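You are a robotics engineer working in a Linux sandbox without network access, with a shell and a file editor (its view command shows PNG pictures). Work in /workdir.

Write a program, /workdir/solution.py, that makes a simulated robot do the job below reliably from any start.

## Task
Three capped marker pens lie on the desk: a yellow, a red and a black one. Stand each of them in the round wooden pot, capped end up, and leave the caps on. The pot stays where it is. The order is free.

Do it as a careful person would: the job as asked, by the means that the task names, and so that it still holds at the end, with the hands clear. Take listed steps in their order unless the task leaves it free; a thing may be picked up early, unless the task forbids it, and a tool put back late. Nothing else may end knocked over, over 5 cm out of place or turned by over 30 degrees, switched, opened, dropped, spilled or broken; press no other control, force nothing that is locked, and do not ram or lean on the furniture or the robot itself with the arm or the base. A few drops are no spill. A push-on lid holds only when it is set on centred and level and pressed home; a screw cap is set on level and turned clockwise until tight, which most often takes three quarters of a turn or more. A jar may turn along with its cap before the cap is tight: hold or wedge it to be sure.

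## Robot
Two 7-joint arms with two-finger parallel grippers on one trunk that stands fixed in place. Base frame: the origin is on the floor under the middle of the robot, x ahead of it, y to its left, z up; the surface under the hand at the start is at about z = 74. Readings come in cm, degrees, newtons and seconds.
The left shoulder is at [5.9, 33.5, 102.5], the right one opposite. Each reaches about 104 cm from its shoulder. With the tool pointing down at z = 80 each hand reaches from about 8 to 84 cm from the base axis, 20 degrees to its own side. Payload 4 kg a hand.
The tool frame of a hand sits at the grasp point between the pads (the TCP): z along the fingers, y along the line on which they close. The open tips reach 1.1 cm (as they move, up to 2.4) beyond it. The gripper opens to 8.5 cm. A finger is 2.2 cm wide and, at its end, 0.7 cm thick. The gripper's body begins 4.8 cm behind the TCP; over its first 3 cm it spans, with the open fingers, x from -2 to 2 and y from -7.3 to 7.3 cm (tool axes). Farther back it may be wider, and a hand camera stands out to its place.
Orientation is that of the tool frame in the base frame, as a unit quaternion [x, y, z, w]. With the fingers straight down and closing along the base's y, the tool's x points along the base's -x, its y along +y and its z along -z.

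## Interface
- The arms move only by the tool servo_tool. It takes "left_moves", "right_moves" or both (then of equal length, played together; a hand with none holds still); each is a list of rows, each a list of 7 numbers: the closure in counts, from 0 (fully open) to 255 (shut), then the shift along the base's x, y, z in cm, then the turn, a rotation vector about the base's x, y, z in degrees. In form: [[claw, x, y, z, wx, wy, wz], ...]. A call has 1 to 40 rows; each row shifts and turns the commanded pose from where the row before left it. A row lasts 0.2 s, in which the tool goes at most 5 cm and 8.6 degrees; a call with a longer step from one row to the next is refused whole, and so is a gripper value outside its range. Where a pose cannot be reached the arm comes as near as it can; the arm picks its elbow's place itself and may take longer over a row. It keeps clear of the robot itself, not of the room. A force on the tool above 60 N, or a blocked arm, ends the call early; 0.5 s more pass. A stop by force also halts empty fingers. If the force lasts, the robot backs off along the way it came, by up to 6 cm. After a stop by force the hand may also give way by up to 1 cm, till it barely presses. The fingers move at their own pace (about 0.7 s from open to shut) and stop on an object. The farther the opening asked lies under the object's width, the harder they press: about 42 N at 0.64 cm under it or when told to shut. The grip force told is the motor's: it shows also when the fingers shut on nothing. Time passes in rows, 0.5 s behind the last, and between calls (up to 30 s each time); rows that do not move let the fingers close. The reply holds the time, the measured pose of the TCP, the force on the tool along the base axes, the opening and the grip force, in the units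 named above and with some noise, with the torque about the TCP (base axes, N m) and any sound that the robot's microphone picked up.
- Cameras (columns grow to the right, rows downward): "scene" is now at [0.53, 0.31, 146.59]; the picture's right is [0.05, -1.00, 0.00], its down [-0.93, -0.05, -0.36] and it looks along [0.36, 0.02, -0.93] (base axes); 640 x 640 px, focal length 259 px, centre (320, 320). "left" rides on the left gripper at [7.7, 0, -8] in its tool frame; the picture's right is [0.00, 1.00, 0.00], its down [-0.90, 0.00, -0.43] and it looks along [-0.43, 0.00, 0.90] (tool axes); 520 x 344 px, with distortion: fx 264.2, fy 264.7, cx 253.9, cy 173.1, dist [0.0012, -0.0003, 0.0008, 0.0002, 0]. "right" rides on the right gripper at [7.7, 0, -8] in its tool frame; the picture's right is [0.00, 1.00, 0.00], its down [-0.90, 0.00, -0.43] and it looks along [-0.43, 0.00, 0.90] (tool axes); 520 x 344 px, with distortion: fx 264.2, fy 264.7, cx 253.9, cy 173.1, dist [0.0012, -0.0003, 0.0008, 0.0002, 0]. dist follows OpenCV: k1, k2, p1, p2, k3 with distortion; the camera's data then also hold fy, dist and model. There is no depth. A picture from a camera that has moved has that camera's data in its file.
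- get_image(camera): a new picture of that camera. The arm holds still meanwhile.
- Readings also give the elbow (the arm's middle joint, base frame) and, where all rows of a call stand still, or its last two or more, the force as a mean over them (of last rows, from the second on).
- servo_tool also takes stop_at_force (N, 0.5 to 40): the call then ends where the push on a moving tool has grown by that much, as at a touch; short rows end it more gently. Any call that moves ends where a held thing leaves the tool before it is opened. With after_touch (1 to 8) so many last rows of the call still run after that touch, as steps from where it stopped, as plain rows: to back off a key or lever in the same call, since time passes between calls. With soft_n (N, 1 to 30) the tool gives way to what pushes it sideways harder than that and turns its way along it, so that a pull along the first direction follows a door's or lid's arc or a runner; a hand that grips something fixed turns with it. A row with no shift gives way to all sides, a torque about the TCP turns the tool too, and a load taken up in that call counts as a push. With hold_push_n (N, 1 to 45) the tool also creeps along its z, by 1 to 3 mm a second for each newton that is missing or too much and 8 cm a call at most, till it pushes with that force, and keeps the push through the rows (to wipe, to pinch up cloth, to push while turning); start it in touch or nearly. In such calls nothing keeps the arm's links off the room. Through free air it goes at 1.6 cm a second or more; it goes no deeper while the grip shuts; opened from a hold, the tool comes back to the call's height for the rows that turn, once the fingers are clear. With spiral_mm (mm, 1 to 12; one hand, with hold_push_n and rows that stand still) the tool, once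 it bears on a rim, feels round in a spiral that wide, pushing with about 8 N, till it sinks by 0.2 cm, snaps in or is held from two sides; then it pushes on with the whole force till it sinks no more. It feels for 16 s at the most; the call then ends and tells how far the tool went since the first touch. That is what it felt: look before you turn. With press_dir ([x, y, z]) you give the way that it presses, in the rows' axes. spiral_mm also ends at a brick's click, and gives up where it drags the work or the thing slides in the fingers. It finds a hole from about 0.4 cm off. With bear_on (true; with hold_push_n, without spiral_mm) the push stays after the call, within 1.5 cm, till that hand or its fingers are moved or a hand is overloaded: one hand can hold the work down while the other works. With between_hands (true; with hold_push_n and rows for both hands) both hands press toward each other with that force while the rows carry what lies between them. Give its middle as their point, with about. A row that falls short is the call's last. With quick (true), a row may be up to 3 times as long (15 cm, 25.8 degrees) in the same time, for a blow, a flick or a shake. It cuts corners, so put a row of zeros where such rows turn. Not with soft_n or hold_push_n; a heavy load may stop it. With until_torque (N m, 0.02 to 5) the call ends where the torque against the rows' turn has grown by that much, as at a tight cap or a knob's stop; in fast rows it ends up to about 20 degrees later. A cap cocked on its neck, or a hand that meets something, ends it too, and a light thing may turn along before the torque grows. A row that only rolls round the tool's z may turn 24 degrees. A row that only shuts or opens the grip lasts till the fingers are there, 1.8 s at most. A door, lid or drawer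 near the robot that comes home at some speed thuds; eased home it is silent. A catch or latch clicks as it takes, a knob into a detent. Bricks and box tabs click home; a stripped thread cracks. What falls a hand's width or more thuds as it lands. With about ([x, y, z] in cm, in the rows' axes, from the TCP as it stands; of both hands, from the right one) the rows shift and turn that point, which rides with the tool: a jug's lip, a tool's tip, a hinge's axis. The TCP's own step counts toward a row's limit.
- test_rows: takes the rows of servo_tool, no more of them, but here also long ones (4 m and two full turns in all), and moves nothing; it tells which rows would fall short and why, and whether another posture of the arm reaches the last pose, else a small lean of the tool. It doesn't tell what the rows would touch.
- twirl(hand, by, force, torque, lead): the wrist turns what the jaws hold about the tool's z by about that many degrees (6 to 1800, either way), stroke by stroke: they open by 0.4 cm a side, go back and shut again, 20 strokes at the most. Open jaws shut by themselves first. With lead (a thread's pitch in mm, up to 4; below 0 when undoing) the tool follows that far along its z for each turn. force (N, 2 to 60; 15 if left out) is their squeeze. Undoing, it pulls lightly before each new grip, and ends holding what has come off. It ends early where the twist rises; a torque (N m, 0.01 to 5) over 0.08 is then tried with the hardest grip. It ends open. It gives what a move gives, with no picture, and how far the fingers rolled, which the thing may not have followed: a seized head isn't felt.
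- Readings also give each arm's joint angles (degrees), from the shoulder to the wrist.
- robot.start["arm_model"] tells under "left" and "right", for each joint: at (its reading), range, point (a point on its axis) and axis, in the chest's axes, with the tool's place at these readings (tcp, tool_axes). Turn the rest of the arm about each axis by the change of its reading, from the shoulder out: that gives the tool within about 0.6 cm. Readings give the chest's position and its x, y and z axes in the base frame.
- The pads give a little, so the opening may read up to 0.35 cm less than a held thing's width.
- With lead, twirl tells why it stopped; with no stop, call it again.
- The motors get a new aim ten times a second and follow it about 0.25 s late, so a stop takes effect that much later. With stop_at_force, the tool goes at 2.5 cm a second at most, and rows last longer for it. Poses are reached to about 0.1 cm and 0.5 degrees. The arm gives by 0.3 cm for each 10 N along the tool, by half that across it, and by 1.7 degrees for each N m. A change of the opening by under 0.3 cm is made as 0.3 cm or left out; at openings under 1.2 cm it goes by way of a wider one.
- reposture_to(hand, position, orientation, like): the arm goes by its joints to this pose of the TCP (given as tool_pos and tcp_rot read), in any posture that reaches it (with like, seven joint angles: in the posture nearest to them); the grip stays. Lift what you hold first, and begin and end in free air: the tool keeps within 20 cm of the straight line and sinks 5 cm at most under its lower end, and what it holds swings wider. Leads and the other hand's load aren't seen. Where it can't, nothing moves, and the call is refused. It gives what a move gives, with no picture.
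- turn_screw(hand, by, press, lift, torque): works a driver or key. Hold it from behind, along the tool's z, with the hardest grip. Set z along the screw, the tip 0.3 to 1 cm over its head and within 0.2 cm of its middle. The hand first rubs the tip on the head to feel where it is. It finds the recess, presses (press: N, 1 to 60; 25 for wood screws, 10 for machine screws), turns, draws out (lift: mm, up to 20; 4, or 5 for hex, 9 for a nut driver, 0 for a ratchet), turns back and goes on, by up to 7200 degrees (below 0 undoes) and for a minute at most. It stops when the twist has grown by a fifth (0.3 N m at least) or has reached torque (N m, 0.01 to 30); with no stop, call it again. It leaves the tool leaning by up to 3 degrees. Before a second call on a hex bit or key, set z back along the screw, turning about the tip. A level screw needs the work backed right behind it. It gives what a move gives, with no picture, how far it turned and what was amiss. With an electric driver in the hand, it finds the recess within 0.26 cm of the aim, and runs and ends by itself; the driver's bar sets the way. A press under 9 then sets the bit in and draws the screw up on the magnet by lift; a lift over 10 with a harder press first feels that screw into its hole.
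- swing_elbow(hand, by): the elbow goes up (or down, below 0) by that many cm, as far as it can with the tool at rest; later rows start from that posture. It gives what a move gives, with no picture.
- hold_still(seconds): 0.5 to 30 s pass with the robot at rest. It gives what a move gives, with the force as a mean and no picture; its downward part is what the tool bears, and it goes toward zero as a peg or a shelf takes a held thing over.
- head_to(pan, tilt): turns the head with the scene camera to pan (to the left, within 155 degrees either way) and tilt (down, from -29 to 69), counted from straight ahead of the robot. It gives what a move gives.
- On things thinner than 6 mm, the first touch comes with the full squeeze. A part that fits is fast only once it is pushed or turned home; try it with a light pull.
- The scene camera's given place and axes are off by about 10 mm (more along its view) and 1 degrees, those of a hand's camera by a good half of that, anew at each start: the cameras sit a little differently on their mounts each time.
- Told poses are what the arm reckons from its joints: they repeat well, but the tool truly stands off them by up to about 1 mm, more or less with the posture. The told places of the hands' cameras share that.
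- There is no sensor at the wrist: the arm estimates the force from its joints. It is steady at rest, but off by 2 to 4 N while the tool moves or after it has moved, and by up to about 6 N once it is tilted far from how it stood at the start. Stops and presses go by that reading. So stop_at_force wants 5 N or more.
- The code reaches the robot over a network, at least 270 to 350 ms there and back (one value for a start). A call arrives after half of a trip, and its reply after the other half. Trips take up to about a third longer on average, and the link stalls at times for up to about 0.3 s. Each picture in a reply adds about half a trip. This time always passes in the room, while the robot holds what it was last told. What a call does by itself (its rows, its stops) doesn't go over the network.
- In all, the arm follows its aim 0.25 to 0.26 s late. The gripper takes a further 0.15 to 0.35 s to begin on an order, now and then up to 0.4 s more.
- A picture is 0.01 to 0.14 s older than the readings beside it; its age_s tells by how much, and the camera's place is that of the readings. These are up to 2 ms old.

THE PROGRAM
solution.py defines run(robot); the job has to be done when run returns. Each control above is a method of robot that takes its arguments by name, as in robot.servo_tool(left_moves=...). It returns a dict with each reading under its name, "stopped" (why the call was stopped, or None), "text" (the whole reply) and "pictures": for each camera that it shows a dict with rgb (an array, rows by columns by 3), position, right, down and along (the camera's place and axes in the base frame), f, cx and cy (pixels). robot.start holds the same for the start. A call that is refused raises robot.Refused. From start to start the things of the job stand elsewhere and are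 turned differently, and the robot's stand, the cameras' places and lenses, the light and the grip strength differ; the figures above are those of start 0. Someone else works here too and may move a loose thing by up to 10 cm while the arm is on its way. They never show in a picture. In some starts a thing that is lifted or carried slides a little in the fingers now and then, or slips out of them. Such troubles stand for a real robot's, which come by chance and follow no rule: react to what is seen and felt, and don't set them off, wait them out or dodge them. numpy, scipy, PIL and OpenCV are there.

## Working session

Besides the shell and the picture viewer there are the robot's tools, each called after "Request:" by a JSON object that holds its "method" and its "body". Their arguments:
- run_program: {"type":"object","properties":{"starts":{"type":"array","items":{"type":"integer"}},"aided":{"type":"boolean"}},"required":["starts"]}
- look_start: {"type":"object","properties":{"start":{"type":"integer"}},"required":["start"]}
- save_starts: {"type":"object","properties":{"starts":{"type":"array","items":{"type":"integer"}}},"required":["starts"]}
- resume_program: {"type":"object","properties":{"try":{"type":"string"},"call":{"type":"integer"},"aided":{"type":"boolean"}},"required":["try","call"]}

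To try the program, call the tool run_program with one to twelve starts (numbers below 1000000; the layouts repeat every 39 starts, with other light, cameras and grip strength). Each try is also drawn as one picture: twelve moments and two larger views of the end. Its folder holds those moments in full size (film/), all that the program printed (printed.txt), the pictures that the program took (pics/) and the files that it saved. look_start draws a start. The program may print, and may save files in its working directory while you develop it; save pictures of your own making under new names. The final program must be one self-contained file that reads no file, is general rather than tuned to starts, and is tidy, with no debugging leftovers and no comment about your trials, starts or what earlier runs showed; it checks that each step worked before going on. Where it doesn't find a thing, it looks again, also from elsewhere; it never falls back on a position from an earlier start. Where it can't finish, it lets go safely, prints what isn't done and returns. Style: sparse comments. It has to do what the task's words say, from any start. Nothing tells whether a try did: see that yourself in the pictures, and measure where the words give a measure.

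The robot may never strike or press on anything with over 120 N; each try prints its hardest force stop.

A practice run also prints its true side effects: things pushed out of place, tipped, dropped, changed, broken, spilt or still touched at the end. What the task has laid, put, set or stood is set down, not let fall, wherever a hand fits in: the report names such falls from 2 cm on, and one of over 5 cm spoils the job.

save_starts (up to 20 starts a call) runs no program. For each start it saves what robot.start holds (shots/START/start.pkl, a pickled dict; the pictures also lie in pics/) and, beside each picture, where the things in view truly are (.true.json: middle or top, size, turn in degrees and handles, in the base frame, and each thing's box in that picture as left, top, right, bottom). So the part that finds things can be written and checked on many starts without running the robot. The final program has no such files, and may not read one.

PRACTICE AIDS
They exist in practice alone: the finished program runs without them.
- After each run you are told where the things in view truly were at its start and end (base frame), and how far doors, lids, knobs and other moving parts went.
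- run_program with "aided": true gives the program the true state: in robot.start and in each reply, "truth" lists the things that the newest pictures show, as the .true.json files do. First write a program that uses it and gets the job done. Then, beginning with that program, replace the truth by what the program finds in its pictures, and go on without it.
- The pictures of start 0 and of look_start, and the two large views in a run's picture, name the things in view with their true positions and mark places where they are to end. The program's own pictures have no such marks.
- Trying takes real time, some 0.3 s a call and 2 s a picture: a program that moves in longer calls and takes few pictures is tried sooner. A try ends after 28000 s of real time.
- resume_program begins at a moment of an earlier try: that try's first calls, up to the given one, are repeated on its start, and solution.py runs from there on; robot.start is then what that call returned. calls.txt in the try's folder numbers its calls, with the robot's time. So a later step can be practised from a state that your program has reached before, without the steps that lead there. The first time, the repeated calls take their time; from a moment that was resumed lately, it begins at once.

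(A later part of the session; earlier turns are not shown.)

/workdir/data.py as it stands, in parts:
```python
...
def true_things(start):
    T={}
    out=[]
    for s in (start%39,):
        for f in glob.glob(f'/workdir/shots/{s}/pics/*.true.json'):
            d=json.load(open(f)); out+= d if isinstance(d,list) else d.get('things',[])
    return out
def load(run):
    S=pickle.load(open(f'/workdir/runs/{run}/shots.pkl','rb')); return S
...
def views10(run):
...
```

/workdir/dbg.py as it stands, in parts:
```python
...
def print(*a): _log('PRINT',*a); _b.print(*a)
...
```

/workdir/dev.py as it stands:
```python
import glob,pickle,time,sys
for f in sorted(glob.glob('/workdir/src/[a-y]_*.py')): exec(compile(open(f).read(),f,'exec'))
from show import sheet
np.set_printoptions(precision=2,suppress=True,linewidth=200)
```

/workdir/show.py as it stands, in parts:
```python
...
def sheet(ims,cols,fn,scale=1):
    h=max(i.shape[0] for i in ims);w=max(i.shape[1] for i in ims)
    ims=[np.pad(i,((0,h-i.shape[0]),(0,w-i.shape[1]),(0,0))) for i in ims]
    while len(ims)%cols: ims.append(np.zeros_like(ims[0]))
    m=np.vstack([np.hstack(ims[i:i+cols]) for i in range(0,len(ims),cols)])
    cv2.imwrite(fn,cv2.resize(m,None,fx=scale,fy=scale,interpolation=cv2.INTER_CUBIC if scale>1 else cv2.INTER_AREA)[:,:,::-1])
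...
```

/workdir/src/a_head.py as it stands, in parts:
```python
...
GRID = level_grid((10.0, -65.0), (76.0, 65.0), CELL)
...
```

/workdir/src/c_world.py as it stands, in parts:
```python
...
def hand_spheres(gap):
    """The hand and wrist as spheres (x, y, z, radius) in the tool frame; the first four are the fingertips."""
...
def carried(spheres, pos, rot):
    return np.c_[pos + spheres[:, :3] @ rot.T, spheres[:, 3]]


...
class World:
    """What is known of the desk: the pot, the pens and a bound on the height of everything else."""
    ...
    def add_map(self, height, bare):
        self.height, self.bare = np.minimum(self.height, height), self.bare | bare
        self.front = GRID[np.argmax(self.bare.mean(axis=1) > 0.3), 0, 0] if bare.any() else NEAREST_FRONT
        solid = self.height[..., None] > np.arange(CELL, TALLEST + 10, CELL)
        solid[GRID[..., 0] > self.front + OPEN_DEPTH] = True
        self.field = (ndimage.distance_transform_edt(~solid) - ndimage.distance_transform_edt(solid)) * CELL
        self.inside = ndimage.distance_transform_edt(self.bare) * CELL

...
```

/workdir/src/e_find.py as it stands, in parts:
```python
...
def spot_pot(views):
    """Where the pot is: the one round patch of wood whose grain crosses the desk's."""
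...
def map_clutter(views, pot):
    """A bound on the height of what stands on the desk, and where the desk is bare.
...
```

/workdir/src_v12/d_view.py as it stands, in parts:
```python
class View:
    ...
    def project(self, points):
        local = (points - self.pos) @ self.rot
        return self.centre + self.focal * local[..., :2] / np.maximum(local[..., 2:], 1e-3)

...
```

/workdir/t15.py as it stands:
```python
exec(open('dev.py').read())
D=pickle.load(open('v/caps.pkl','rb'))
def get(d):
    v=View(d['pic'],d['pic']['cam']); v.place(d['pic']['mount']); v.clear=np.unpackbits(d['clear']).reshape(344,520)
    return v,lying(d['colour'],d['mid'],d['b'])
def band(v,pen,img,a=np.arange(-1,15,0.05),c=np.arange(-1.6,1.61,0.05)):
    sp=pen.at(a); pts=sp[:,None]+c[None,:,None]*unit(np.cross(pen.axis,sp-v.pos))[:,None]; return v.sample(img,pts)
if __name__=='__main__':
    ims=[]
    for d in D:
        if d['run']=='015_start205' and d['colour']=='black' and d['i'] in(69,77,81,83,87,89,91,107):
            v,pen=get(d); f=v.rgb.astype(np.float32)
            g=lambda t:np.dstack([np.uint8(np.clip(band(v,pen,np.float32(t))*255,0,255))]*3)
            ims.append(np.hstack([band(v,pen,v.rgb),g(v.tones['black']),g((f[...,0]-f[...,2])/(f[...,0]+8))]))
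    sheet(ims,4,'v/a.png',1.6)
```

```bash
cd /workdir && cat src/h_eyes.py src/i_job.py; cat build.sh dbg.py x_slip.py lg.sh ed.py
```

```text
# x, y toward the arm's own side, height over the desk, lean, bearing toward the arm's own side
SURVEY = [(34, 30, 28, 0, 40), (36, 14, 26, 0, 165), (38, 8, 26, 0, 100), (41, 18, 30, -20, 10),
          (33, 6, 30, 0, 0), (41, -4, 28, -20, -10), (33, -16, 28, 0, -10), (36, -6, 28, 0, -65)]
HAND_CAMERA = np.array([7.7, 0.0, -8.0])


class Eyes:
    """Takes pictures from where they are needed, and calibrates each camera before its first use."""

    def __init__(self, link, world, arms):
        self.link, self.world, self.arms = link, world, arms
        self.mounts = {}
        self.backdrops = {}

    def view(self, camera):
        view = View(self.link.call("get_image", camera=camera)["pictures"][camera], camera)
        view.body = np.vstack([arm.body() for arm in self.arms])
        view.place(self.mounts.get(camera, np.zeros(6)))
        view.hide(margin=0.0 if camera in self.mounts else 0.8)
        return view

    def learn_desk(self, views):
        self.backdrops = {True: Backdrop(views[-1:], self.world), False: Backdrop(views, self.world)}

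    def compared(self, view):
        if self.backdrops:
            self.backdrops[view.camera == "scene"].apply(view)
        return view

    def overview(self):
        for arm in self.arms:
            arm.park()
        if np.abs(np.subtract(self.link.state["head pan, tilt"], HEAD)).max() > 1:
            self.link.call("head_to", pan=HEAD[0], tilt=HEAD[1])
        return self.view("scene")

    def survey(self, arm):
        """Views of the whole desk by a hand's camera, and last one by the head's."""
        arm.other.park()
        arm.fingers(OPEN_GAP)
        views, out = [], arm.kin.outward
        for x, y, height, lean, toward in SURVEY:
            try:
                arm.travel(np.array([x, out * y, DESK + height]), attitude(lean, out * toward))
                views.append(self.view(arm.side))
            except NoWay:
                continue
        scene = self.overview()
        for camera, own, known, slack in ((arm.side, views, [], 0.6), ("scene", [scene], views, 1.0)):
            if camera not in self.mounts:
                self.mounts[camera] = calibrate(own, known, slack)
                for view in own:
                    view.hide(margin=0.0)
        return views + [scene]

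    def ready(self, arm):
        if arm.side not in self.mounts:
            self.survey(arm)
        arm.other.park()

    def look_at(self, target, distance, slope=90.0, bearings=range(-120, 121, 30)):
        """A hand camera's view of a point, from straight above it or down a slope."""
        for arm in self.arms:
            options, joints = [], arm.reading("joint angles")
            for toward, extra in product(bearings, (0, 5, 10)):
                rot = attitude(90 - slope - 12, toward)
                sight = heading(toward) * np.cos(np.radians(slope)) - UP * np.sin(np.radians(slope))
                pos = target - sight * (distance + extra) - rot @ HAND_CAMERA
                if self.world.clearance(carried(arm.shape(), pos, rot)) > 2.5 and reach_cost(arm, [(pos, rot)]) < 20:
                    options.append((arm.kin.postures(pos, rot, joints)[0][0] + extra / 2, pos, rot))
            if options:
                self.ready(arm)
                arm.travel_to_any([pose for _, *pose in sorted(options, key=lambda option: option[0])])
                return self.view(arm.side)
        raise NoWay("no hand can look there")


class Job:
    def __init__(self, robot):
        self.link, self.world = Link(robot), World()
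        self.arms = [Arm(self.link, self.world, "right", 0.0), Arm(self.link, self.world, "left", 8.0)]
        self.arms[0].other, self.arms[1].other = self.arms[::-1]
        self.eyes = Eyes(self.link, self.world, self.arms)
        self.scene = None
        self.survey = []
        self.surveys = 0
        self.pot_looked_into = False
        self.taken = None

    def map_desk(self):
        self.surveys += 1
        views = self.eyes.survey(self.arms[1 if self.surveys == 2 else 0])
        pot = spot_pot(views[-1:])
        self.world.pot = spot_pot(views) if pot is None else pot
        if self.world.pot is None:
            raise Lost("the pot is not in sight")
        self.world.add_map(*map_clutter(views, self.world.pot))
        self.survey, self.scene, self.pot_looked_into = views, views[-1], False

    def follow_pot(self):
        """Take a new overview; if the pot is no longer where it was, find it again."""
        world, before, self.scene = self.world, self.scene, self.eyes.overview()
        if not pot_unmoved(before, self.scene, world.pot):
            pot = spot_pot([self.scene])
            if pot is None:
                raise Lost("the pot is not in sight")
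            if np.linalg.norm(pot - world.pot) > 0.7:
                world.potted = {pen.colour: pen.from_frame(pot - world.pot, np.eye(3)) for pen in world.potted.values()}
                world.pot, self.pot_looked_into = pot, False

    def look_into_pot(self):
        """See where exactly the pot is and which pens stand in it; if one is missing, look from more sides."""
        world = self.world
        views = [self.eyes.look_at(world.pot, 34)]
        pot = fit_pot(views, world.pot)
        if pot is None:
            raise Lost("the pot is not where it was seen")
        world.pot = pot
        wanted, found = sorted(world.over_pot), {}
        for bearings in ((-30, 0, 30), (60, 90), (-60, -90)):
            if len(found) < len(wanted):
                with suppress(NoWay):
                    views.append(self.eyes.look_at(pot + UP * 12, 24, 55, bearings))
                    found = {colour: pen for colour in wanted if (pen := spot_potted(views, colour, pot))}
        world.potted, self.pot_looked_into = found, True

    def look_for(self, guess, reach=16):
        """The pen as a close view shows it near a guess, from straight above it; None if it is not there."""
        pen = measure_pen(self.eyes.compared(self.eyes.look_at(guess.middle, 24)), guess, self.world, reach)
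        if pen and np.linalg.norm(pen.middle - guess.middle) > 4:
            return self.look_for(pen, reach=4)
        return pen

    def find_lying(self, colour):
        known, scene = self.world.lying.pop(colour, None), [self.eyes.compared(self.scene)]
        if known and known.cap_seen:
            pen, score = settle(scene, known, self.world.pot)
            if score > 0.35 and pen.apart(known) < 0.9:
                return known
        sources = [scene, [self.eyes.compared(view) for view in self.survey]] if self.survey else [scene]
        guesses = [pen for views in sources for score, pen in spot_pens(views, colour, self.world)[:2] if score > 0.2]
        if known:
            guesses.insert(1, known)
        for i, guess in enumerate(guesses):
            if all(np.linalg.norm(guess.middle - earlier.middle) > 4 for earlier in guesses[:i]):
                with suppress(NoWay):
                    if pen := self.look_for(guess):
                        return pen
        return None

    def search_desk(self):
        world = self.world
        for colour in COLOURS:
            if colour not in world.potted and (pen := self.find_lying(colour)):
                world.lying[colour] = pen
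                world.over_pot.discard(colour)
        if self.survey and not self.eyes.backdrops and len(world.lying) == len(COLOURS):
            self.eyes.learn_desk(self.survey)

    def take_stock(self):
        """Find out where the pot and each pen are now."""
        world = self.world
        if self.scene:
            self.follow_pot()
        else:
            self.map_desk()
        self.search_desk()
        if not self.pot_looked_into:
            expected = set(world.potted)
            self.look_into_pot()
            for colour in expected - set(world.potted):
                raise Trouble(f"the {colour} pen is not seen in the pot")
        if len(world.lying) + len(world.potted) < len(COLOURS) and not self.survey:
            raise Lost("a pen is not in sight")

    def advance(self):
        """Stand the pen that is easiest to take, or else shift one to where it can be taken."""
        world = self.world
        standing = {colour: stand_costs(world, self.arms, colour) for colour in world.lying}
        plans = [(grip.cost, grip, pen, None) for pen in world.lying.values() if pen.cap_seen
                 for grip in plan_cap_grips(world, pen, standing[pen.colour])[:1]]
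        if min((plan[0] for plan in plans), default=np.inf) > 8:
            for pen in world.lying.values():
                cost, grip, place = plan_shift(world, pen, self.arms, standing[pen.colour])
                plans.append((cost + 3, grip, pen, place))
        cost, grip, pen, place = min(plans, key=lambda plan: plan[0], default=(np.inf, None, None, None))
        if not np.isfinite(cost):
            raise Lost("no pen is in sight and in reach")
        world.failures[grip.key(pen)] += 1
        self.survey, self.surveys = [], 0
        self.pick(grip, pen, leeway=2.5 if place else 1.2)
        if place:
            self.lay(grip, place)
        else:
            self.stand(grip.arm)
        world.failures[grip.key(pen)] -= 1

    def check_pot(self):
        view = self.eyes.view("scene")
        return view if pot_unmoved(self.scene, view, self.world.pot) else None

    def pick(self, grip, pen, leeway):
        world, arm = self.world, grip.arm
        self.eyes.ready(arm)
        arm.fingers(grip.gap)
        pos, rot = grip.pose(pen, world)
        arm.travel(pos + UP * HIGH_HOVER, rot)
        if not self.check_pot():
            raise Trouble("the pot has been moved")
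        arm.travel(pos + UP * HOVER, rot)
        seen = measure_pen(self.eyes.compared(self.eyes.view(arm.side)), pen, world, reach=12)
        world.doubt(seen or pen)
        if seen is None or seen.apart(pen) > leeway:
            raise Trouble(f"the {pen.colour} pen is not where it was")
        pos, rot = grip.pose(seen, world)
        arm.glide(pos + UP * 3, rot)
        if arm.lower(pos + UP, rot, 0.5, 10) or arm.lower(pos, rot, 0.25, 8) and arm.pose[0][2] > pos[2] + 0.55:
            raise Trouble(f"the fingers met something at the {pen.colour} pen")
        arm.fingers(0.0)
        if not arm.holding:
            raise Trouble(f"the fingers missed the {pen.colour} pen")
        del world.lying[pen.colour]
        arm.held, self.taken = seen.in_frame(*arm.pose), (grip, seen)
        arm.glide(arm.pose[0] + UP * 1.5)

    def lay(self, grip, place):
        arm = grip.arm
        pos, rot = grip.pose(place, self.world)
        if not arm.reaches(arm.line(pos + UP * 1.5, rot)):
            arm.glide(arm.pose[0] + UP * 2)
            arm.travel(pos + UP * 3, rot)
        arm.glide(pos + UP * 1.5, rot)
        arm.lower(pos, rot, 0.25, 6, expected=pos[2] + 0.4)
        arm.held = None
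        arm.fingers(APPROACH_GAP)
        self.world.doubt(place)
        arm.glide(pos + UP * HOVER)

    def stand(self, arm):
        world, gripped = self.world, arm.held
        if arm.reading("finger_gap") < CAP_GAP and not world.failures[gripped.colour]:
            world.failures[gripped.colour] += 1
            raise Trouble(f"the {gripped.colour} pen feels thinner than its cap")
        for _ in range(3):
            stand = self.bring_over_pot(arm, gripped)
            if stand is None:
                arm.rise(POT_TOP + 21)
                self.follow_pot()
            elif self.put_in(arm, stand):
                return
        raise Trouble(f"the {arm.held.colour} pen does not go into the pot")

    def bring_over_pot(self, arm, gripped):
        """Turn the pen upright and hold it over the pot; None if the pot turns out to have been moved."""
        world = self.world
        stand = self.best_stand(arm)
        start, ends = plan_turn(world, arm, stand)
        arm.glide(start)
        arm.travel_to_any(ends)
        scene = self.check_pot()
        if not scene:
            return None
        held = spot_held(self.eyes.view(arm.side), scene, gripped, *arm.pose, world.pot)
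        if held is not arm.held:
            arm.held = held
            stand = self.best_stand(arm)
        pos, rot = stand.pose(arm.held, world.pot)
        arm.travel(pos + UP * entry_height(world), rot)
        return stand if self.check_pot() else None

    def best_stand(self, arm):
        for stand in plan_stands(self.world, arm, arm.held):
            return stand
        raise Trouble(f"the {arm.side} hand has no room at the pot")

    def put_in(self, arm, stand):
        """Lower the pen until it rests on the pot's floor and let go; if it meets anything else, draw it out."""
        pos, rot = stand.pose(arm.held, self.world.pot)
        above = pos + UP * entry_height(self.world)
        self.pot_looked_into = False
        arm.glide(above, rot)
        blocked = arm.lower(pos + UP * 2.2, rot, 0.5, 7)
        if blocked or not arm.lower(pos - UP * 0.7, rot, 0.15, 5, expected=pos[2] + 0.4):
            self.world.failures[arm.held.colour, stand.toward, stand.side] += 1
            arm.glide(above, rot)
            return False
        pen, arm.held = arm.held.from_frame(*arm.pose), None
        arm.fingers(RELEASE_GAP)
        self.world.put(pen)
        arm.glide(arm.pose[0] - rot[:, 2] * 4 + UP * 2, step=1.0)
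        arm.glide(arm.pose[0] + UP * 5)
        return True

    def put_back(self, arm):
        """Lay the held pen on a clear part of the desk."""
        grip, pen = self.taken
        places = [place for _, place in clear_places(self.world, pen, arm)[:200]
                  if np.isfinite(grip_cost(self.world, grip, place, 1.0))]
        for place in places[:3] + [pen]:
            pos, rot = grip.pose(place, self.world)
            try:
                arm.travel(pos + UP * 3, rot)
            except NoWay:
                continue
            return self.lay(grip, place)

    def recover(self):
        """Leave both hands empty and above the things on the desk."""
        self.pot_looked_into = False
        for arm in self.arms:
            if arm.held is not None:
                arm.glide(arm.pose[0] + UP * 2)
                self.put_back(arm)
            if arm.held is None:
                arm.fingers(max(arm.gap_asked, NARROW_GAP))
                arm.rise(POT_TOP + 10)

    def finish(self):
        """Work until all pens are seen standing in the pot, or the tries are used up."""
        troubled = False
        for _ in range(40):
            try:
                if troubled:
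                    self.recover()
                self.take_stock()
                if len(self.world.potted) == len(COLOURS):
                    break
                self.advance()
                troubled = False
            except Trouble as trouble:
                print(f"{trouble}; looking again")
                troubled = True
                if isinstance(trouble, Lost):
                    self.scene = None
                    if self.surveys > 2:
                        break


def run(robot):
    job = Job(robot)
    job.finish()
    try:
        job.recover()
        for arm in job.arms:
            arm.park()
    except Trouble as trouble:
        print(f"the hands could not be parked: {trouble}")
    missing = [colour for colour in COLOURS if colour not in job.world.potted]
    print(f"not done: not seen standing in the pot: {', '.join(missing)}" if missing else "all three pens stand in the pot")
#!/bin/sh
cd /workdir
if [ "$1" = final ]; then cat src/[a-y]_*.py > solution.py; else cat src/[a-y]_*.py dbg.py $1 > solution.py; fi
python3 -m pyflakes solution.py 2>/dev/null; python3 -m py_compile solution.py


import pickle as _pickle, builtins as _b, time as _time
np.set_printoptions(precision=2,suppress=True,linewidth=220)
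_LOG=open('log.txt','w',buffering=1); _SHOTS=[]; _J=[]
def _log(*a): _b.print('%6.1f'%(_J[0].link.state['time_s'] if _J else 0),*a,file=_LOG)
def print(*a): _log('PRINT',*a); _b.print(*a)
def _fmt(x):
    if isinstance(x,Pen): return f'Pen({x.colour} mid={x.middle} b={bearing(x.axis):.0f} up={np.degrees(np.arcsin(x.axis[2])):.0f} cap={x.cap_seen})'
    if isinstance(x,Grip): return f'Grip({x.arm.side} {x.hold} {x.slant} {x.flip} c={x.cost:.1f})'
    if isinstance(x,Stand): return f'Stand({x.toward:.0f} {x.side:.0f} c={x.cost:.1f})'
    if isinstance(x,View): return f'V{getattr(x,"n","")}'
    if isinstance(x,Arm): return x.side
    if isinstance(x,(list,tuple)): return '['+', '.join(map(_fmt,x[:4]))+']'
    if isinstance(x,(float,np.floating)): return '%.2f'%x
    if isinstance(x,(Job,World,Eyes,dict)): return ''
    if isinstance(x,np.ndarray) and x.size>7: return '..'
    return str(x)
def _trace(owner,name,args=True,result=True):
    f=owner[name] if isinstance(owner,dict) else getattr(owner,name)
    def g(*a,**k):
        if not result: _log(name,*map(_fmt,a))
        t=_time.process_time(); r=f(*a,**k); t=_time.process_time()-t
        if result: _log('  ',name,*(map(_fmt,a) if args else []),'->',_fmt(r),'cpu %.1f'%t if t>2 else '')
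        return r
    owner.__setitem__(name,g) if isinstance(owner,dict) else setattr(owner,name,g)
for _n in('spot_pot','fit_pot','measure_pen','spot_potted','cap_step'): _trace(globals(),_n)
for _n in('calibrate','plan_shift','pot_unmoved'): _trace(globals(),_n,args=False)
_held=spot_held
def spot_held(close,far,held,*a):
    r=_held(close,far,held,*a); P=[held.from_frame(*a[:2])]
    _log('   held',close.n,far.n,'like %.2f %.2f'%(likeness([close],P)[0],likeness([far],P,a[2])[0]),'same' if r is held else f'CHANGED {r.tail-held.tail}'); _SHOTS[close.n]['held']=(held.colour,held.tail,held.axis); return r
for _n in('pick','lay','put_in','put_back','recover','map_desk'): _trace(Job,_n,result=False)
_trace(Arm,'lower',args=False)
_call=Link.call
def _c(self,name,**k):
    try: r=_call(self,name,**k)
    except Refusal as e: _log('   REFUSED',name,str(e)[:90]); raise
    if name=='test_rows' and 'fall short' in r['text']: _log('   short',r['text'][:160].replace('\n',' '))
    heard=[l for l in r.get('text','').split('\n') if 'sound' in l or 'heard' in l]
    if r.get('stopped') or heard: _log('   !',name,str(r.get('stopped'))[:75],heard,[a.pose[0] for a in _J[0].arms if a.pose[0][2]<105],[a.reading('contact_force') for a in _J[0].arms if a.pose[0][2]<105])
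    for a in _J[0].arms:
        if a.held is not None and name in('servo_tool','reposture_to'):
            q=a.held.from_frame(*a.pose); _log('      carry gap %.2f f %.0f'%(a.reading('finger_gap'),a.reading('grip_force')),'tail',q.tail,'cap',q.at(14),'rows',len(k.get(a.side+'_moves',[])))
    if name=='get_image':
        p=dict(r['pictures'][k['camera']]); p['cam']=k['camera']; p['tag']=''; p['mount']=_J[0].eyes.mounts.get(k['camera'])
        p['state']={k:v for k,v in self.state.items() if k not in('pictures','text','arm_model')}; _SHOTS.append(p)
    return r
Link.call=_c
_view=Eyes.view
def _v(self,camera):
    v=_view(self,camera); v.n=len(_SHOTS)-1; return v
Eyes.view=_v
_init=Job.__init__
def _i(self,robot): _init(self,robot); _J.append(self)
Job.__init__=_i
_run=run
def run(robot):
    try: _run(robot)
    finally:
        _log('END',_fmt(list(_J[0].world.potted.values())),_J[0].world.pot)
        _pickle.dump(_SHOTS,open('shots.pkl','wb'))


# fault injection: let go of the pen at chosen moments of a carry
_rng=None; _left=[0]
_call2=Link.call
def _c2(self,name,**k):
    global _rng
    if _rng is None:
        _rng=np.random.default_rng(int(abs(self.state['right_tool_pos'][0]*1000+self.state['left_tool_pos'][1]*77))); _left[0]=NDROPS
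    for a in _J[0].arms:
        key=a.side+'_moves'
        if name=='servo_tool' and a.held is not None and key in k and _left[0] and len(k[key])>=2 and 'stop_at_force' not in k and _rng.random()<PDROP:
            n=int(_rng.integers(1,len(k[key])+1)); _left[0]-=1
            r=_call2(self,name,**{key:k[key][:n]})
            if r['stopped']: return r
            q=a.held.from_frame(*a.pose); _log('INJECT',q.colour,'tail',q.tail,'cap',q.at(14)); _b.print('INJECT',q.colour,np.round(q.tail),np.round(q.at(14)))
            held,a.held=a.held,None
            a.gap_asked=2.6; _call2(self,name,**a.rows(np.zeros((1,6)))); a.gap_asked=0.0; r=_call2(self,name,**a.rows(np.zeros((1,6))))
            a.held=held
            r=dict(r); r['stopped']='injected'; return r
    return _call2(self,name,**k)
Link.call=_c2
NDROPS,PDROP=3,0.4
#!/bin/sh
grep -v -e 'carry gap' -e pot_unmoved -e 'lower ->' -e cap_step -e spot_potted -e fit_pot -e 'force on the tool changed' -e recover runs/$1/log.txt | sed 's/ up=-\?0//g; s/ 74.75//g; s/Pen(//g; s/  */ /g' | cut -c1-170
def sub(fn,a,b):
    fn='/workdir/src/'+fn if not fn.startswith('/') else fn
    s=open(fn).read(); assert s.count(a)==1,(fn,s.count(a),a); open(fn,'w').write(s.replace(a,b))
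```

```bash
cd /workdir && ls runs/015_start205 runs/015_start205/film; ./lg.sh 015_start205 | grep -n -e '!' -e PRINT -e INJECT -e pick | head -70; cat t16.py; cat t17.py
```

```text
runs/015_start205:
calls.txt
film
film.png
log.txt
pics
printed.txt
shots.pkl
solution.py

runs/015_start205/film:
00_0s.png
01_84s.png
02_162s.png
03_322s.png
04_445s.png
05_558s.png
06_689s.png
07_806s.png
08_897s.png
09_966s.png
10_1025s.png
11_1075s.png
8: 93.4 pick Grip(right 11.8 62 False c=0.5) red mid=[ 40.86 -21.52 ] b=-91 cap=True)
10: 111.7 INJECT red tail [ 47.03 -14.44 77.16] cap [ 46.73 -28.43 77.18]
11: 114.5 PRINT the red pen slipped out of the fingers; looking again
13: 131.9 pick Grip(right 11.8 48 False c=0.8) black mid=[ 30.97 -26.53 ] b=-90 cap=True)
15: 151.1 INJECT black tail [ 33.44 -17.11 76.74] cap [ 33.53 -31.11 76.68]
16: 154.2 PRINT the black pen slipped out of the fingers; looking again
18: 170.6 pick Grip(right 11.8 55 False c=0.4) black mid=[ 33.24 -24.19 ] b=-88 cap=True)
20: 194.5 INJECT black tail [ 57. -20.39 79.27] cap [ 45.19 -26.49 83.66]
21: 197.6 PRINT the black pen slipped out of the fingers; looking again
27: 219.1 pick Grip(right 7 90 False c=0.0) yellow mid=[40.08 9.94] b=-90 cap=True)
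32: 269.1 pick Grip(right 11.8 55 False c=0.3) yellow mid=[38.21 20.32] b=-90 cap=True)
39: 342.9 pick Grip(right 7 90 True c=0.0) red mid=[ 45.67 -21.08 ] b=-96 cap=True)
46: 396.3 pick Grip(right 7 90 True c=1.1) black mid=[ 53.53 -31.12 ] b=11 cap=False)
48: 409.8 PRINT the black pen is not where it was; looking again
53: 439.0 pick Grip(right 4.5 72 False c=1.0) red mid=[ 59.14 -26.43 ] b=-112 cap=True)
54: 446.4 ! reposture_to stopped (right hand): the force on the tool passed its limit at 60 N (the r [] [array([ 59.78, -24.52, 88.58])] [array([-1.4, 0.3, -0.1])]
55: 446.4 PRINT the right arm fell short: stopped (right hand): the force on the tool passed its limit at 60 N (the readings are from after the stop); the commanded pose is 
60: 470.4 pick Grip(right 7 90 True c=1.0) red mid=[ 59.15 -26.46 ] b=-112 cap=True)
67: 526.4 pick Grip(right 9 90 True c=0.4) black mid=[ 53.6 -31.07 ] b=10 cap=False)
72: 576.9 pick Grip(right 11.8 55 False c=0.1) red mid=[ 58.93 -18.59 ] b=-128 cap=True)
77: 651.0 pick Grip(right 11.8 62 False c=0.7) black mid=[ 43.57 -20.9 ] b=-50 cap=True)
79: 667.6 PRINT the black pen feels thinner than its cap; looking again
84: 700.8 pick Grip(right 7 90 False c=0.0) black mid=[ 53.67 -20.78 ] b=101 cap=False)
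89: 743.1 pick Grip(right 7 90 False c=0.0) black mid=[ 57.82 -30.85 ] b=116 cap=False)
94: 777.4 pick Grip(right 7 90 False c=0.0) black mid=[ 57.98 -30.95 ] b=117 cap=False)
99: 812.3 pick Grip(right 7 90 False c=0.0) black mid=[ 58.17 -31.09 ] b=118 cap=False)
101: 821.4 PRINT the right arm fell short: out of reach; looking again
102: 823.6 PRINT the right arm fell short: out of reach; looking again
105: 852.1 pick Grip(right 7 72 False c=0.3) black mid=[ 58.15 -31.09 ] b=118 cap=False)
110: 893.6 pick Grip(right 7 72 False c=0.3) black mid=[ 60.39 -31.19 ] b=117 cap=False)
111: 899.1 ! reposture_to stopped (right hand): the force on the tool passed its limit at 60 N (the r [] [array([ 60.18, -30.58, 89.54])] [array([-3. , -0.2, 1.8])]
112: 899.1 PRINT the right arm fell short: stopped (right hand): the force on the tool passed its limit at 60 N (the readings are from after the stop); the commanded pose is 
115: 928.7 pick Grip(right 9 90 True c=0.4) black mid=[ 60.39 -31.2 ] b=117 cap=False)
116: 935.1 ! reposture_to stopped (right hand): the force on the tool passed its limit at 60 N (the r [] [array([ 59.41, -29.31, 88.8 ])] [array([-3.2, -0.4, 2. ])]
117: 935.1 PRINT the right arm fell short: stopped (right hand): the force on the tool passed its limit at 60 N (the readings are from after the stop); the commanded pose is 
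120: 954.7 pick Grip(right 9 72 False c=0.7) black mid=[ 60.44 -31.14 ] b=117 cap=False)
124: 996.4 pick Grip(right 11.8 68 False c=1.6) black mid=[ 60.53 -31.09 ] b=116 cap=True)
128:1075.3 PRINT all three pens stand in the pot
exec(open('t15.py').read().split("if __name__")[0])
def step2(view,pen,pot,kind,span,pw):
    near, across = np.linspace(0.4, span, 20), np.arange(0.36, 1.2, 0.04)
    along = np.r_[PEN_LENGTH - CAP_LENGTH + near, PEN_LENGTH - CAP_LENGTH - near, CAP_LENGTH - near, CAP_LENGTH + near]
    edges=[]
    for side in(-1,1):
        T=[strips(view,k,[pen],along,side*across) for k in kind]; spine=T[0][1]
        prof=np.array([t[0][0].reshape(4,len(near),-1).mean(axis=1) for t in T])
        g=np.linalg.norm(np.gradient(prof,axis=-1),axis=0)**pw
        edges.append((g*across).sum(-1)/g.sum(-1))
    w=np.reshape(edges,(2,2,2)); step=w[...,0]-w[...,1]
    step = np.maximum(step.sum(axis=0) - np.maximum(np.abs(step[0] - step[1]) - 0.08, 0), 0)
    step *= (view.sees(spine) & ~behind_pot(pot, view.pos, spine)).reshape(2, -1).all(axis=1)
    return step
VAR={'rgb':('r','g','b'),'log':('lr','lg','lb'),'chr':('gr','br'),'sqrt':('sr','sg','sb'),'viv':('viv',)}
R={}
for d in D:
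    v,pen=get(d); f=cv2.GaussianBlur(v.rgb.astype(np.float32),(0,0),0.5); T=v.tones
    for i,k in enumerate('rgb'): T[k]=f[...,i].copy(); T['l'+k]=np.log(f[...,i]+12); T['s'+k]=np.sqrt(f[...,i])
    T['gr']=T['lg']-T['lr']; T['br']=T['lb']-T['lr']; T['viv']=(f[...,0]-f[...,2])/(f[...,0]+8)
    for n,k in VAR.items():
        for span in(1.6,3.0):
            for pw in (4,8): R.setdefault((n,span,pw),[]).append(step2(v,pen,d['pot'],k,span,pw))
R={k:np.array(x) for k,x in R.items()}; col=np.array([d['colour'] for d in D]); old=np.array([d['old'] for d in D])
truth=np.sign(np.median([x[:,0]-x[:,1] for x in R.values()],axis=0)+old*(col!='black'))
pickle.dump((R,truth),open('v/capR.pkl','wb'))
def line(n,s): 
    s=s*truth; print(str(n).ljust(18),' | '.join(f"{c[0]} wrong {(s[col==c]<-0.07).sum()} unsure {(abs(s[col==c])<=0.07).sum():3d} min {s[col==c].min():.2f} p10 {np.percentile(s[col==c],10):.2f} med {np.median(s[col==c]):.2f}" for c in COLOURS))
line('old',old)
for k,x in R.items(): line(k,x[:,0]-x[:,1])
exec(open('t15.py').read().split("if __name__")[0])
R,truth=pickle.load(open('v/capR.pkl','rb')); ims=[]
for d,x,y in zip(D,R['viv',1.6,8],R['sqrt',3.0,8]):
    s=x[0]-x[1]
    if d['colour']=='black' and not abs(s)>0.09:
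        v,pen=get(d); im=band(v,pen,v.rgb,c=np.arange(-2,2.01,0.05)); im=np.uint8(255*(im/255)**0.7)
        for k,t in enumerate((d['run'][1:3]+'.'+d['run'][9:],str(d['i']),'%.2f %.2f'%tuple(x),'%.2f %.2f'%tuple(y))): cv2.putText(im,t,(1,130+k*14),0,0.4,(0,255,0),1)
        ims.append(im)
sheet(ims,16,'v/a.png',1.2)
```

View /workdir/runs/015_start205/film/04_445s.png

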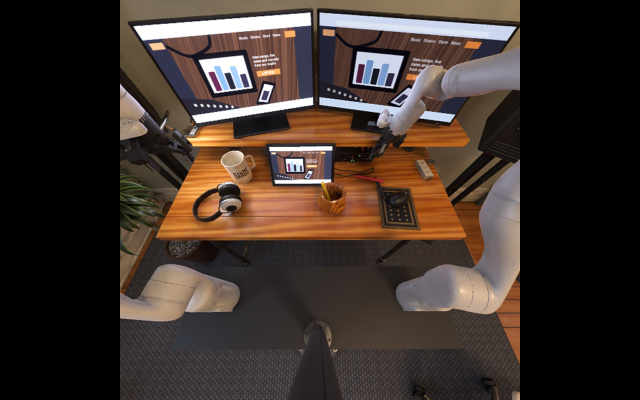

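View /workdir/runs/015_start205/film/08_897s.png

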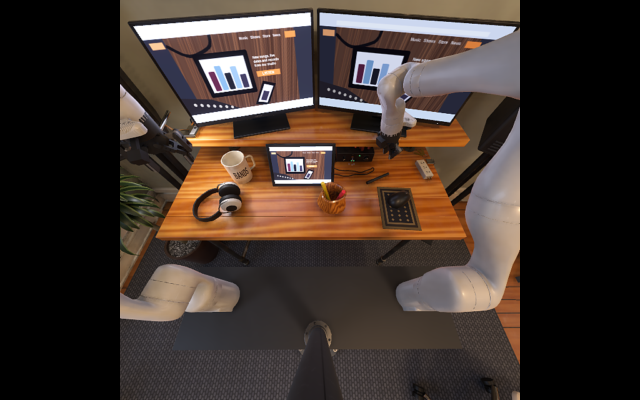

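```bash
cd /workdir && grep -n -e ' 44[0-9]\.' -e ' 89[0-9]\.' -e ' 93[0-9]\.' runs/015_start205/calls.txt | cut -c1-330; cat runs/015_start205/printed.txt | cut -c1-600 | head -20
```

```text
196:196 444.3 s reposture_to
197:197 444.7 s get_image
198:198 446.4 s reposture_to
199:199 447.9 s servo_tool
401:401 893.6 s reposture_to
402:402 894.0 s get_image
403:403 897.2 s reposture_to
404:404 897.5 s get_image
405:405 899.1 s reposture_to
415:415 932.9 s reposture_to
416:416 933.2 s get_image
417:417 935.1 s reposture_to
418:418 936.5 s servo_tool
INJECT red [ 47. -14.  77.] [ 47. -28.  77.]
the red pen slipped out of the fingers; looking again
INJECT black [ 33. -17.  77.] [ 34. -31.  77.]
the black pen slipped out of the fingers; looking again
INJECT black [ 57. -20.  79.] [ 45. -26.  84.]
the black pen slipped out of the fingers; looking again
the black pen is not where it was; looking again
the right arm fell short: stopped (right hand): the force on the tool passed its limit at 60 N (the readings are from after the stop); the commanded pose is now the measured one; looking again
the black pen feels thinner than its cap; looking again
the right arm fell short: out of reach; looking again
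the right arm fell short: out of reach; looking again
the right arm fell short: stopped (right hand): the force on the tool passed its limit at 60 N (the readings are from after the stop); the commanded pose is now the measured one; looking again
the right arm fell short: stopped (right hand): the force on the tool passed its limit at 60 N (the readings are from after the stop); the commanded pose is now the measured one; looking again
all three pens stand in the pot
```

```bash
cd /workdir && cat data.py show.py | head -70; grep -n -B3 '! reposture' runs/015_start205/log.txt | cut -c1-200
```

```text
exec(open('/workdir/dev.py').read()); exec(open('/workdir/aid.py').read())
import json
def true_things(start):
    T={}
    out=[]
    for s in (start%39,):
        for f in glob.glob(f'/workdir/shots/{s}/pics/*.true.json'):
            d=json.load(open(f)); out+= d if isinstance(d,list) else d.get('things',[])
    return out
def load(run):
    S=pickle.load(open(f'/workdir/runs/{run}/shots.pkl','rb')); return S
def truth_of(start):
    T=true_things(start); pot=truth_pot(T); dx=pot*0
    mat=[t for t in T if t['name']=='mouse mat'][0]; off=np.round((np.array(mat['centre'])-[38.4,-32.6,74.1])/5)*5
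    pens={}
    for c,b,a in(('yellow',(35,15.9),-90),('red',(35.8,-15.5),-91),('black',(25.9,-20.6),-90)):
        b=np.r_[b,PEN_Z]+off
        near=[np.array(t['centre']) for t in T if t['name']=='marker pen' and np.linalg.norm(np.array(t['centre'])-b)<1]
        if near: b=near[0]
        pens[c]=Pen(c,b-6.1*heading(a),heading(a))
    return pot,pens,off,T
RUNS9=[39,41,43,44,46,48,49,53,58,64,70,75]
START=pickle.load(open('/workdir/shots/0/start.pkl','rb'))
def body(state):
    out=[]
    for side in('right','left'):
        kin=KIN[side]; pos=np.array(state[side+'_tool_pos']); rot=Rotation.from_quat(state[side+'_tcp_rot']).as_matrix()
        pts=kin.forward(np.array(state[side+'_joint angles']))[2][1::2]
        links=np.vstack([np.linspace(pts[0],pts[1],9),np.linspace(pts[1],pts[2],7)])
        out+=[carried(hand_spheres(max(state[side+'_finger_gap'],1.0)),pos,rot),np.c_[links,np.full(len(links),5.5)]]
    return np.vstack(out)
KIN={s:Kinematics(START,s) for s in('right','left')}
def views_of(run,cache={}):
    S=load(run); V=[View(p,p['cam']) for p in S]
    for v,p in zip(V,S): v.tag=p['tag']; v.state=p['state']; v.body=body(p['state']); v.hide(0.8)
    return V
def surveyed(start):
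    V=views_of(f'009_start{start}'); fn=f'/workdir/v/m{start}.npy'
    try: m,ms=np.load(fn)
    except OSError:
        m=calibrate(V[1:9],[],0.6); ms=calibrate(V[:1],V[1:9],1.0); np.save(fn,[m,ms])
    for v in V: v.place(ms if v.camera=='scene' else m); v.hide(0)
    return V
def views10(run):
    S=load(run); V=[]
    for p in S:
        v=View(p,p['cam']); v.state=p['state']; v.body=body(p['state'])
        m=p['mount']
        if m is None: m=next((q['mount'] for q in S if q['cam']==p['cam'] and q['mount'] is not None),np.zeros(6))
        v.place(m); v.hide(0); v.n=len(V); V.append(v)
    return V
import pickle,cv2,numpy as np,sys
def sheet(ims,cols,fn,scale=1):
    h=max(i.shape[0] for i in ims);w=max(i.shape[1] for i in ims)
    ims=[np.pad(i,((0,h-i.shape[0]),(0,w-i.shape[1]),(0,0))) for i in ims]
    while len(ims)%cols: ims.append(np.zeros_like(ims[0]))
    m=np.vstack([np.hstack(ims[i:i+cols]) for i in range(0,len(ims),cols)])
    cv2.imwrite(fn,cv2.resize(m,None,fx=scale,fy=scale,interpolation=cv2.INTER_CUBIC if scale>1 else cv2.INTER_AREA)[:,:,::-1])
if __name__=='__main__':
    S=pickle.load(open(sys.argv[1]+'/shots.pkl','rb'))
    idx=eval(sys.argv[2]) if len(sys.argv)>2 else range(len(S))
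    ims=[]
    for i in idx:
        im=S[i]['rgb'].copy(); cv2.putText(im,f"{i} {S[i].get('tag','')}",(5,20),0,0.6,(0,255,0),2); ims.append(im)
    sheet(ims,int(sys.argv[3]) if len(sys.argv)>3 else 3,'v/a.png',float(sys.argv[4]) if len(sys.argv)>4 else 1)
144- 439.0    plan_shift -> [2.19, Grip(right 4.5 72 False c=1.0), Pen(red mid=[ 59.14 -18.43  74.75] b=-112 up=0 cap=True)] 
145- 439.0 pick  Grip(right 4.5 72 False c=1.0) Pen(red mid=[ 59.14 -26.43  74.75] b=-112 up=-0 cap=True)
146- 444.3    pot_unmoved -> True 
147: 446.4    ! reposture_to stopped (right hand): the force on the tool passed its limit at 60 N (the r [] [array([ 59.78, -24.52,  88.58])] [array([-1.4,  0.3, -0.1])]
--
319- 893.6    plan_shift -> [1.83, Grip(right 7 72 False c=0.3), Pen(black mid=[ 60.39 -31.19  74.75] b=117 up=0 cap=True)] 
320- 893.6 pick  Grip(right 7 72 False c=0.3) Pen(black mid=[ 60.39 -31.19  74.75] b=117 up=0 cap=False)
321- 897.2    pot_unmoved -> True 
322: 899.1    ! reposture_to stopped (right hand): the force on the tool passed its limit at 60 N (the r [] [array([ 60.18, -30.58,  89.54])] [array([-3. , -0.2,  1.8])]
--
331- 928.7    plan_shift -> [2.01, Grip(right 9 90 True c=0.4), Pen(black mid=[ 60.39 -31.2   74.75] b=117 up=0 cap=True)] 
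332- 928.7 pick  Grip(right 9 90 True c=0.4) Pen(black mid=[ 60.39 -31.2   74.75] b=117 up=0 cap=False)
333- 932.9    pot_unmoved -> True 
334: 935.1    ! reposture_to stopped (right hand): the force on the tool passed its limit at 60 N (the r [] [array([ 59.41, -29.31,  88.8 ])] [array([-3.2, -0.4,  2. ])]
```

```bash
cd /workdir && cat dev.py; cat > t18.py <<'E'
exec(open('data.py').read())
S=load('015_start205'); V=views10('015_start205')
for t,stop in((444.7,[59.78,-24.52,88.58]),(897.5,[60.18,-30.58,89.54]),(933.2,[59.41,-29.31,88.8])):
    v=min(V,key=lambda v:abs(v.state['time_s']-t)); rot=Rotation.from_quat(v.state['right_tcp_rot']).as_matrix()
    H=carried(hand_spheres(3.2),np.array(stop),rot); o=np.argsort(-(H[:,0]+H[:,3]))[:4]
    print(v.n,v.state['right_tool_pos'],'\n',np.c_[H[o],hand_spheres(3.2)[o,:3]].round(1))
views=V[:9]; pot=spot_pot(views[-1:]); h,b=map_clutter(views,pot); w=World(); w.pot=pot; w.add_map(h,b); print('front',w.front,pot)
np.set_printoptions(linewidth=250)
for y in(-40,-30,-20,0,20,40): print(y,h[84::2,int((y+65)*2)].astype(int))
print(GRID[84::2,0,0].astype(int))
T=true_things(205); print({t['name']:(t.get('centre'),t.get('size')) for t in T})
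from show import sheet
sheet([V[i].rgb for i in(3,5,6,7)],2,'v/a.png',1.3)
E
python3 t18.py
```

```text
import glob,pickle,time,sys
for f in sorted(glob.glob('/workdir/src/[a-y]_*.py')): exec(compile(open(f).read(),f,'exec'))
from show import sheet
np.set_printoptions(precision=2,suppress=True,linewidth=200)
55 [59.92, -24.64, 92.72] 
 [[ 64.6 -28.6  94.7   1.1   0.    6.   -6.4]
 [ 62.9 -24.8 104.1   2.2   5.7   3.  -14.5]
 [ 63.9 -27.7  92.9   1.2   0.    5.   -4.5]
 [ 63.1 -26.7  91.1   1.3   0.    3.9  -2.6]]
108 [60.17, -30.74, 92.74] 
 [[ 64.6 -26.1  95.6   1.1   0.   -6.   -6.4]
 [ 63.3 -30.1 105.1   2.2   5.7  -3.  -14.5]
 [ 64.  -27.1  93.8   1.2   0.   -5.   -4.5]
 [ 63.3 -28.1  92.    1.3   0.   -3.9  -2.6]]
113 [59.48, -29.41, 92.49] 
 [[ 64.8 -26.6  95.2   1.1   0.    6.   -6.4]
 [ 59.4 -29.4 119.8   5.8   0.    0.  -31. ]
 [ 63.9 -27.1  93.3   1.2   0.    5.   -4.5]
 [ 62.9 -27.5  91.4   1.3   0.    3.9  -2.6]]
front 28.5 [45.   -6.65 74.  ]
-40 [4 3 0 0 0 0 0 0 0 0 0 0 0 0 0 0 0 0 0 0 0 0 0 0]
-30 [ 0  0  0  0  0  0  0  0  0  0  0  0  0  0  0  0  0  0  0  0  4 21 21 21]
-20 [ 0  0  0  0  0  0  0  0  0  0  0  0  0  0  0  0  0  0  0  0  4 21 21 21]
0 [ 4  4  4  3  4 21 21 21 21 21 21 21 21 21 21 21 21 21 21 21 21 21 21 21]
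20 [ 0  0  4 11 14 21 21 21 21 21 21 21 21 21 21 21 21 21 21 21 21 21 21 21]
40 [ 9  6  4  0  0  0  0  0  4 21 21 21 21 21 21 21 21 21 21 21 21 21 21 21]
[52 53 54 55 56 57 58 59 60 61 62 63 64 65 66 67 68 69 70 71 72 73 74 75]
{'marker pen': ([30.9, -25.6, 74.7], [1.4, 1.3, 12.2]), 'pen pot': (None, [7.6, 7.6]), 'tablet power button': ([64.2, 18.7, 94.1], None), 'tablet computer': ([60.7, 7.7, 84.1], [31.0, 11.1, 20.1]), 'burl pen pot': ([45.1, -6.6, 79.1], [13.2, 12.9, 10.3]), 'marker cap': ([30.9, -31.5, 74.8], [1.6, 1.6, 4.0]), 'computer mouse': ([47.4, -39.1, 76.5], [7.4, 12.0, 4.4]), 'near screen': ([76.7, -28.5, 113.6], [58.7, 16.0, 36.3]), 'mouse mat': ([43.4, -37.6, 74.1], [23.0, 17.0, 0.3]), 'three-way outlet splitter': ([65.2, -56.9, 75.4], [13.1, 4.4, 2.8]), 'far screen': ([76.2, 26.7, 113.6], [52.2, 16.0, 36.3]), 'toy elephant': ([75.4, -23.4, 84.7], [9.6, 6.2, 7.4])}
```

View /workdir/v/a.png

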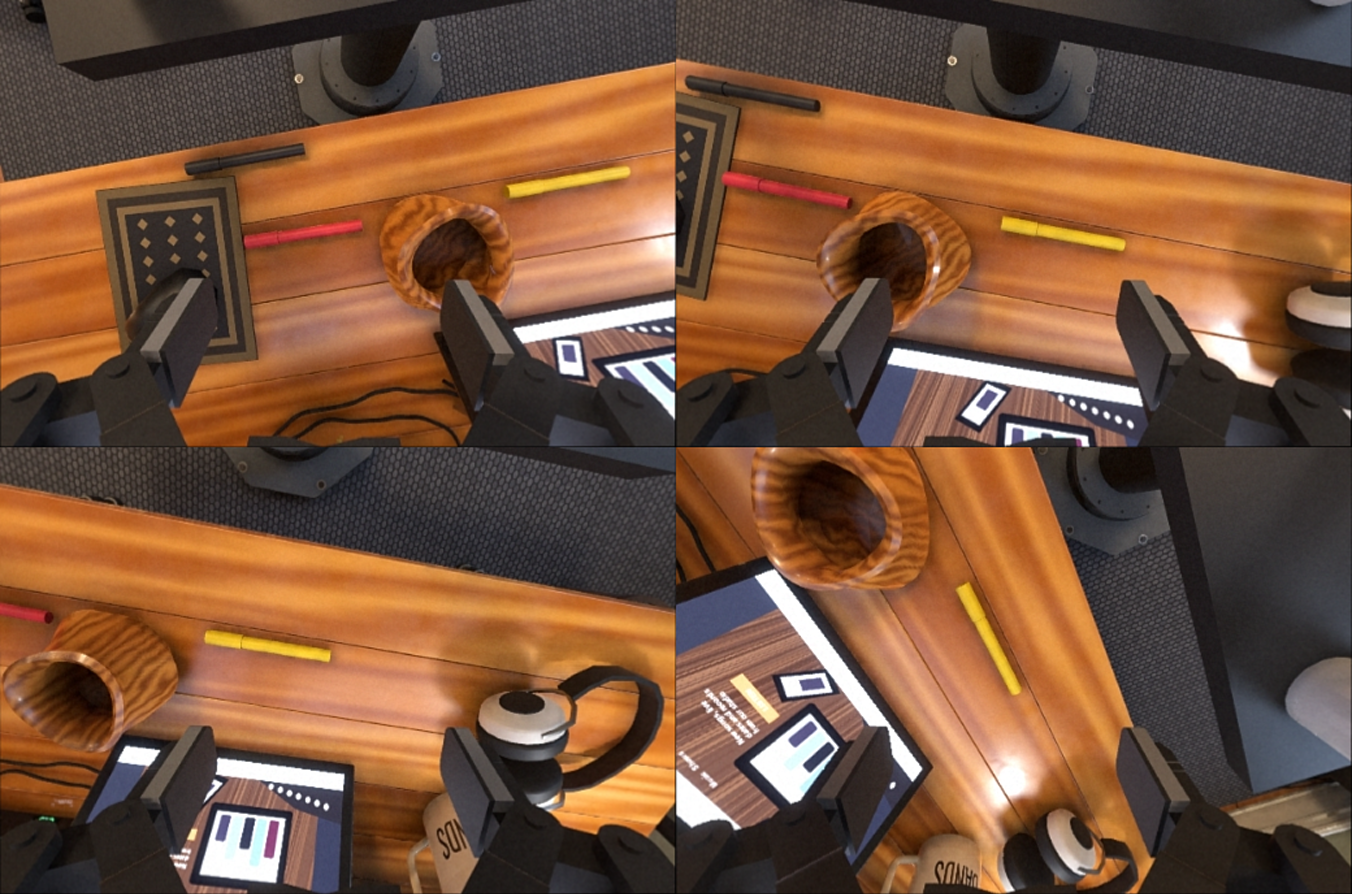

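```bash
cd /workdir && cat > t18.py <<'E'
exec(open('data.py').read())
V=views10('015_start205'); v=V[8]
im=cv2.resize(v.rgb,None,fx=2,fy=2,interpolation=cv2.INTER_CUBIC)
for x,c in((60,(0,255,0)),(63,(0,255,255)),(66,(255,0,255))):
    for y in(-50,-35,-20,30,45):
        p=(v.project(np.array([x,y,95.4]))+.5)*2; cv2.circle(im,tuple(map(int,p)),2,c,-1)
from show import sheet
sheet([im[350:850,150:1150]],1,'v/a.png',1.3)
E
python3 t18.py
```

```text
(no output)
```

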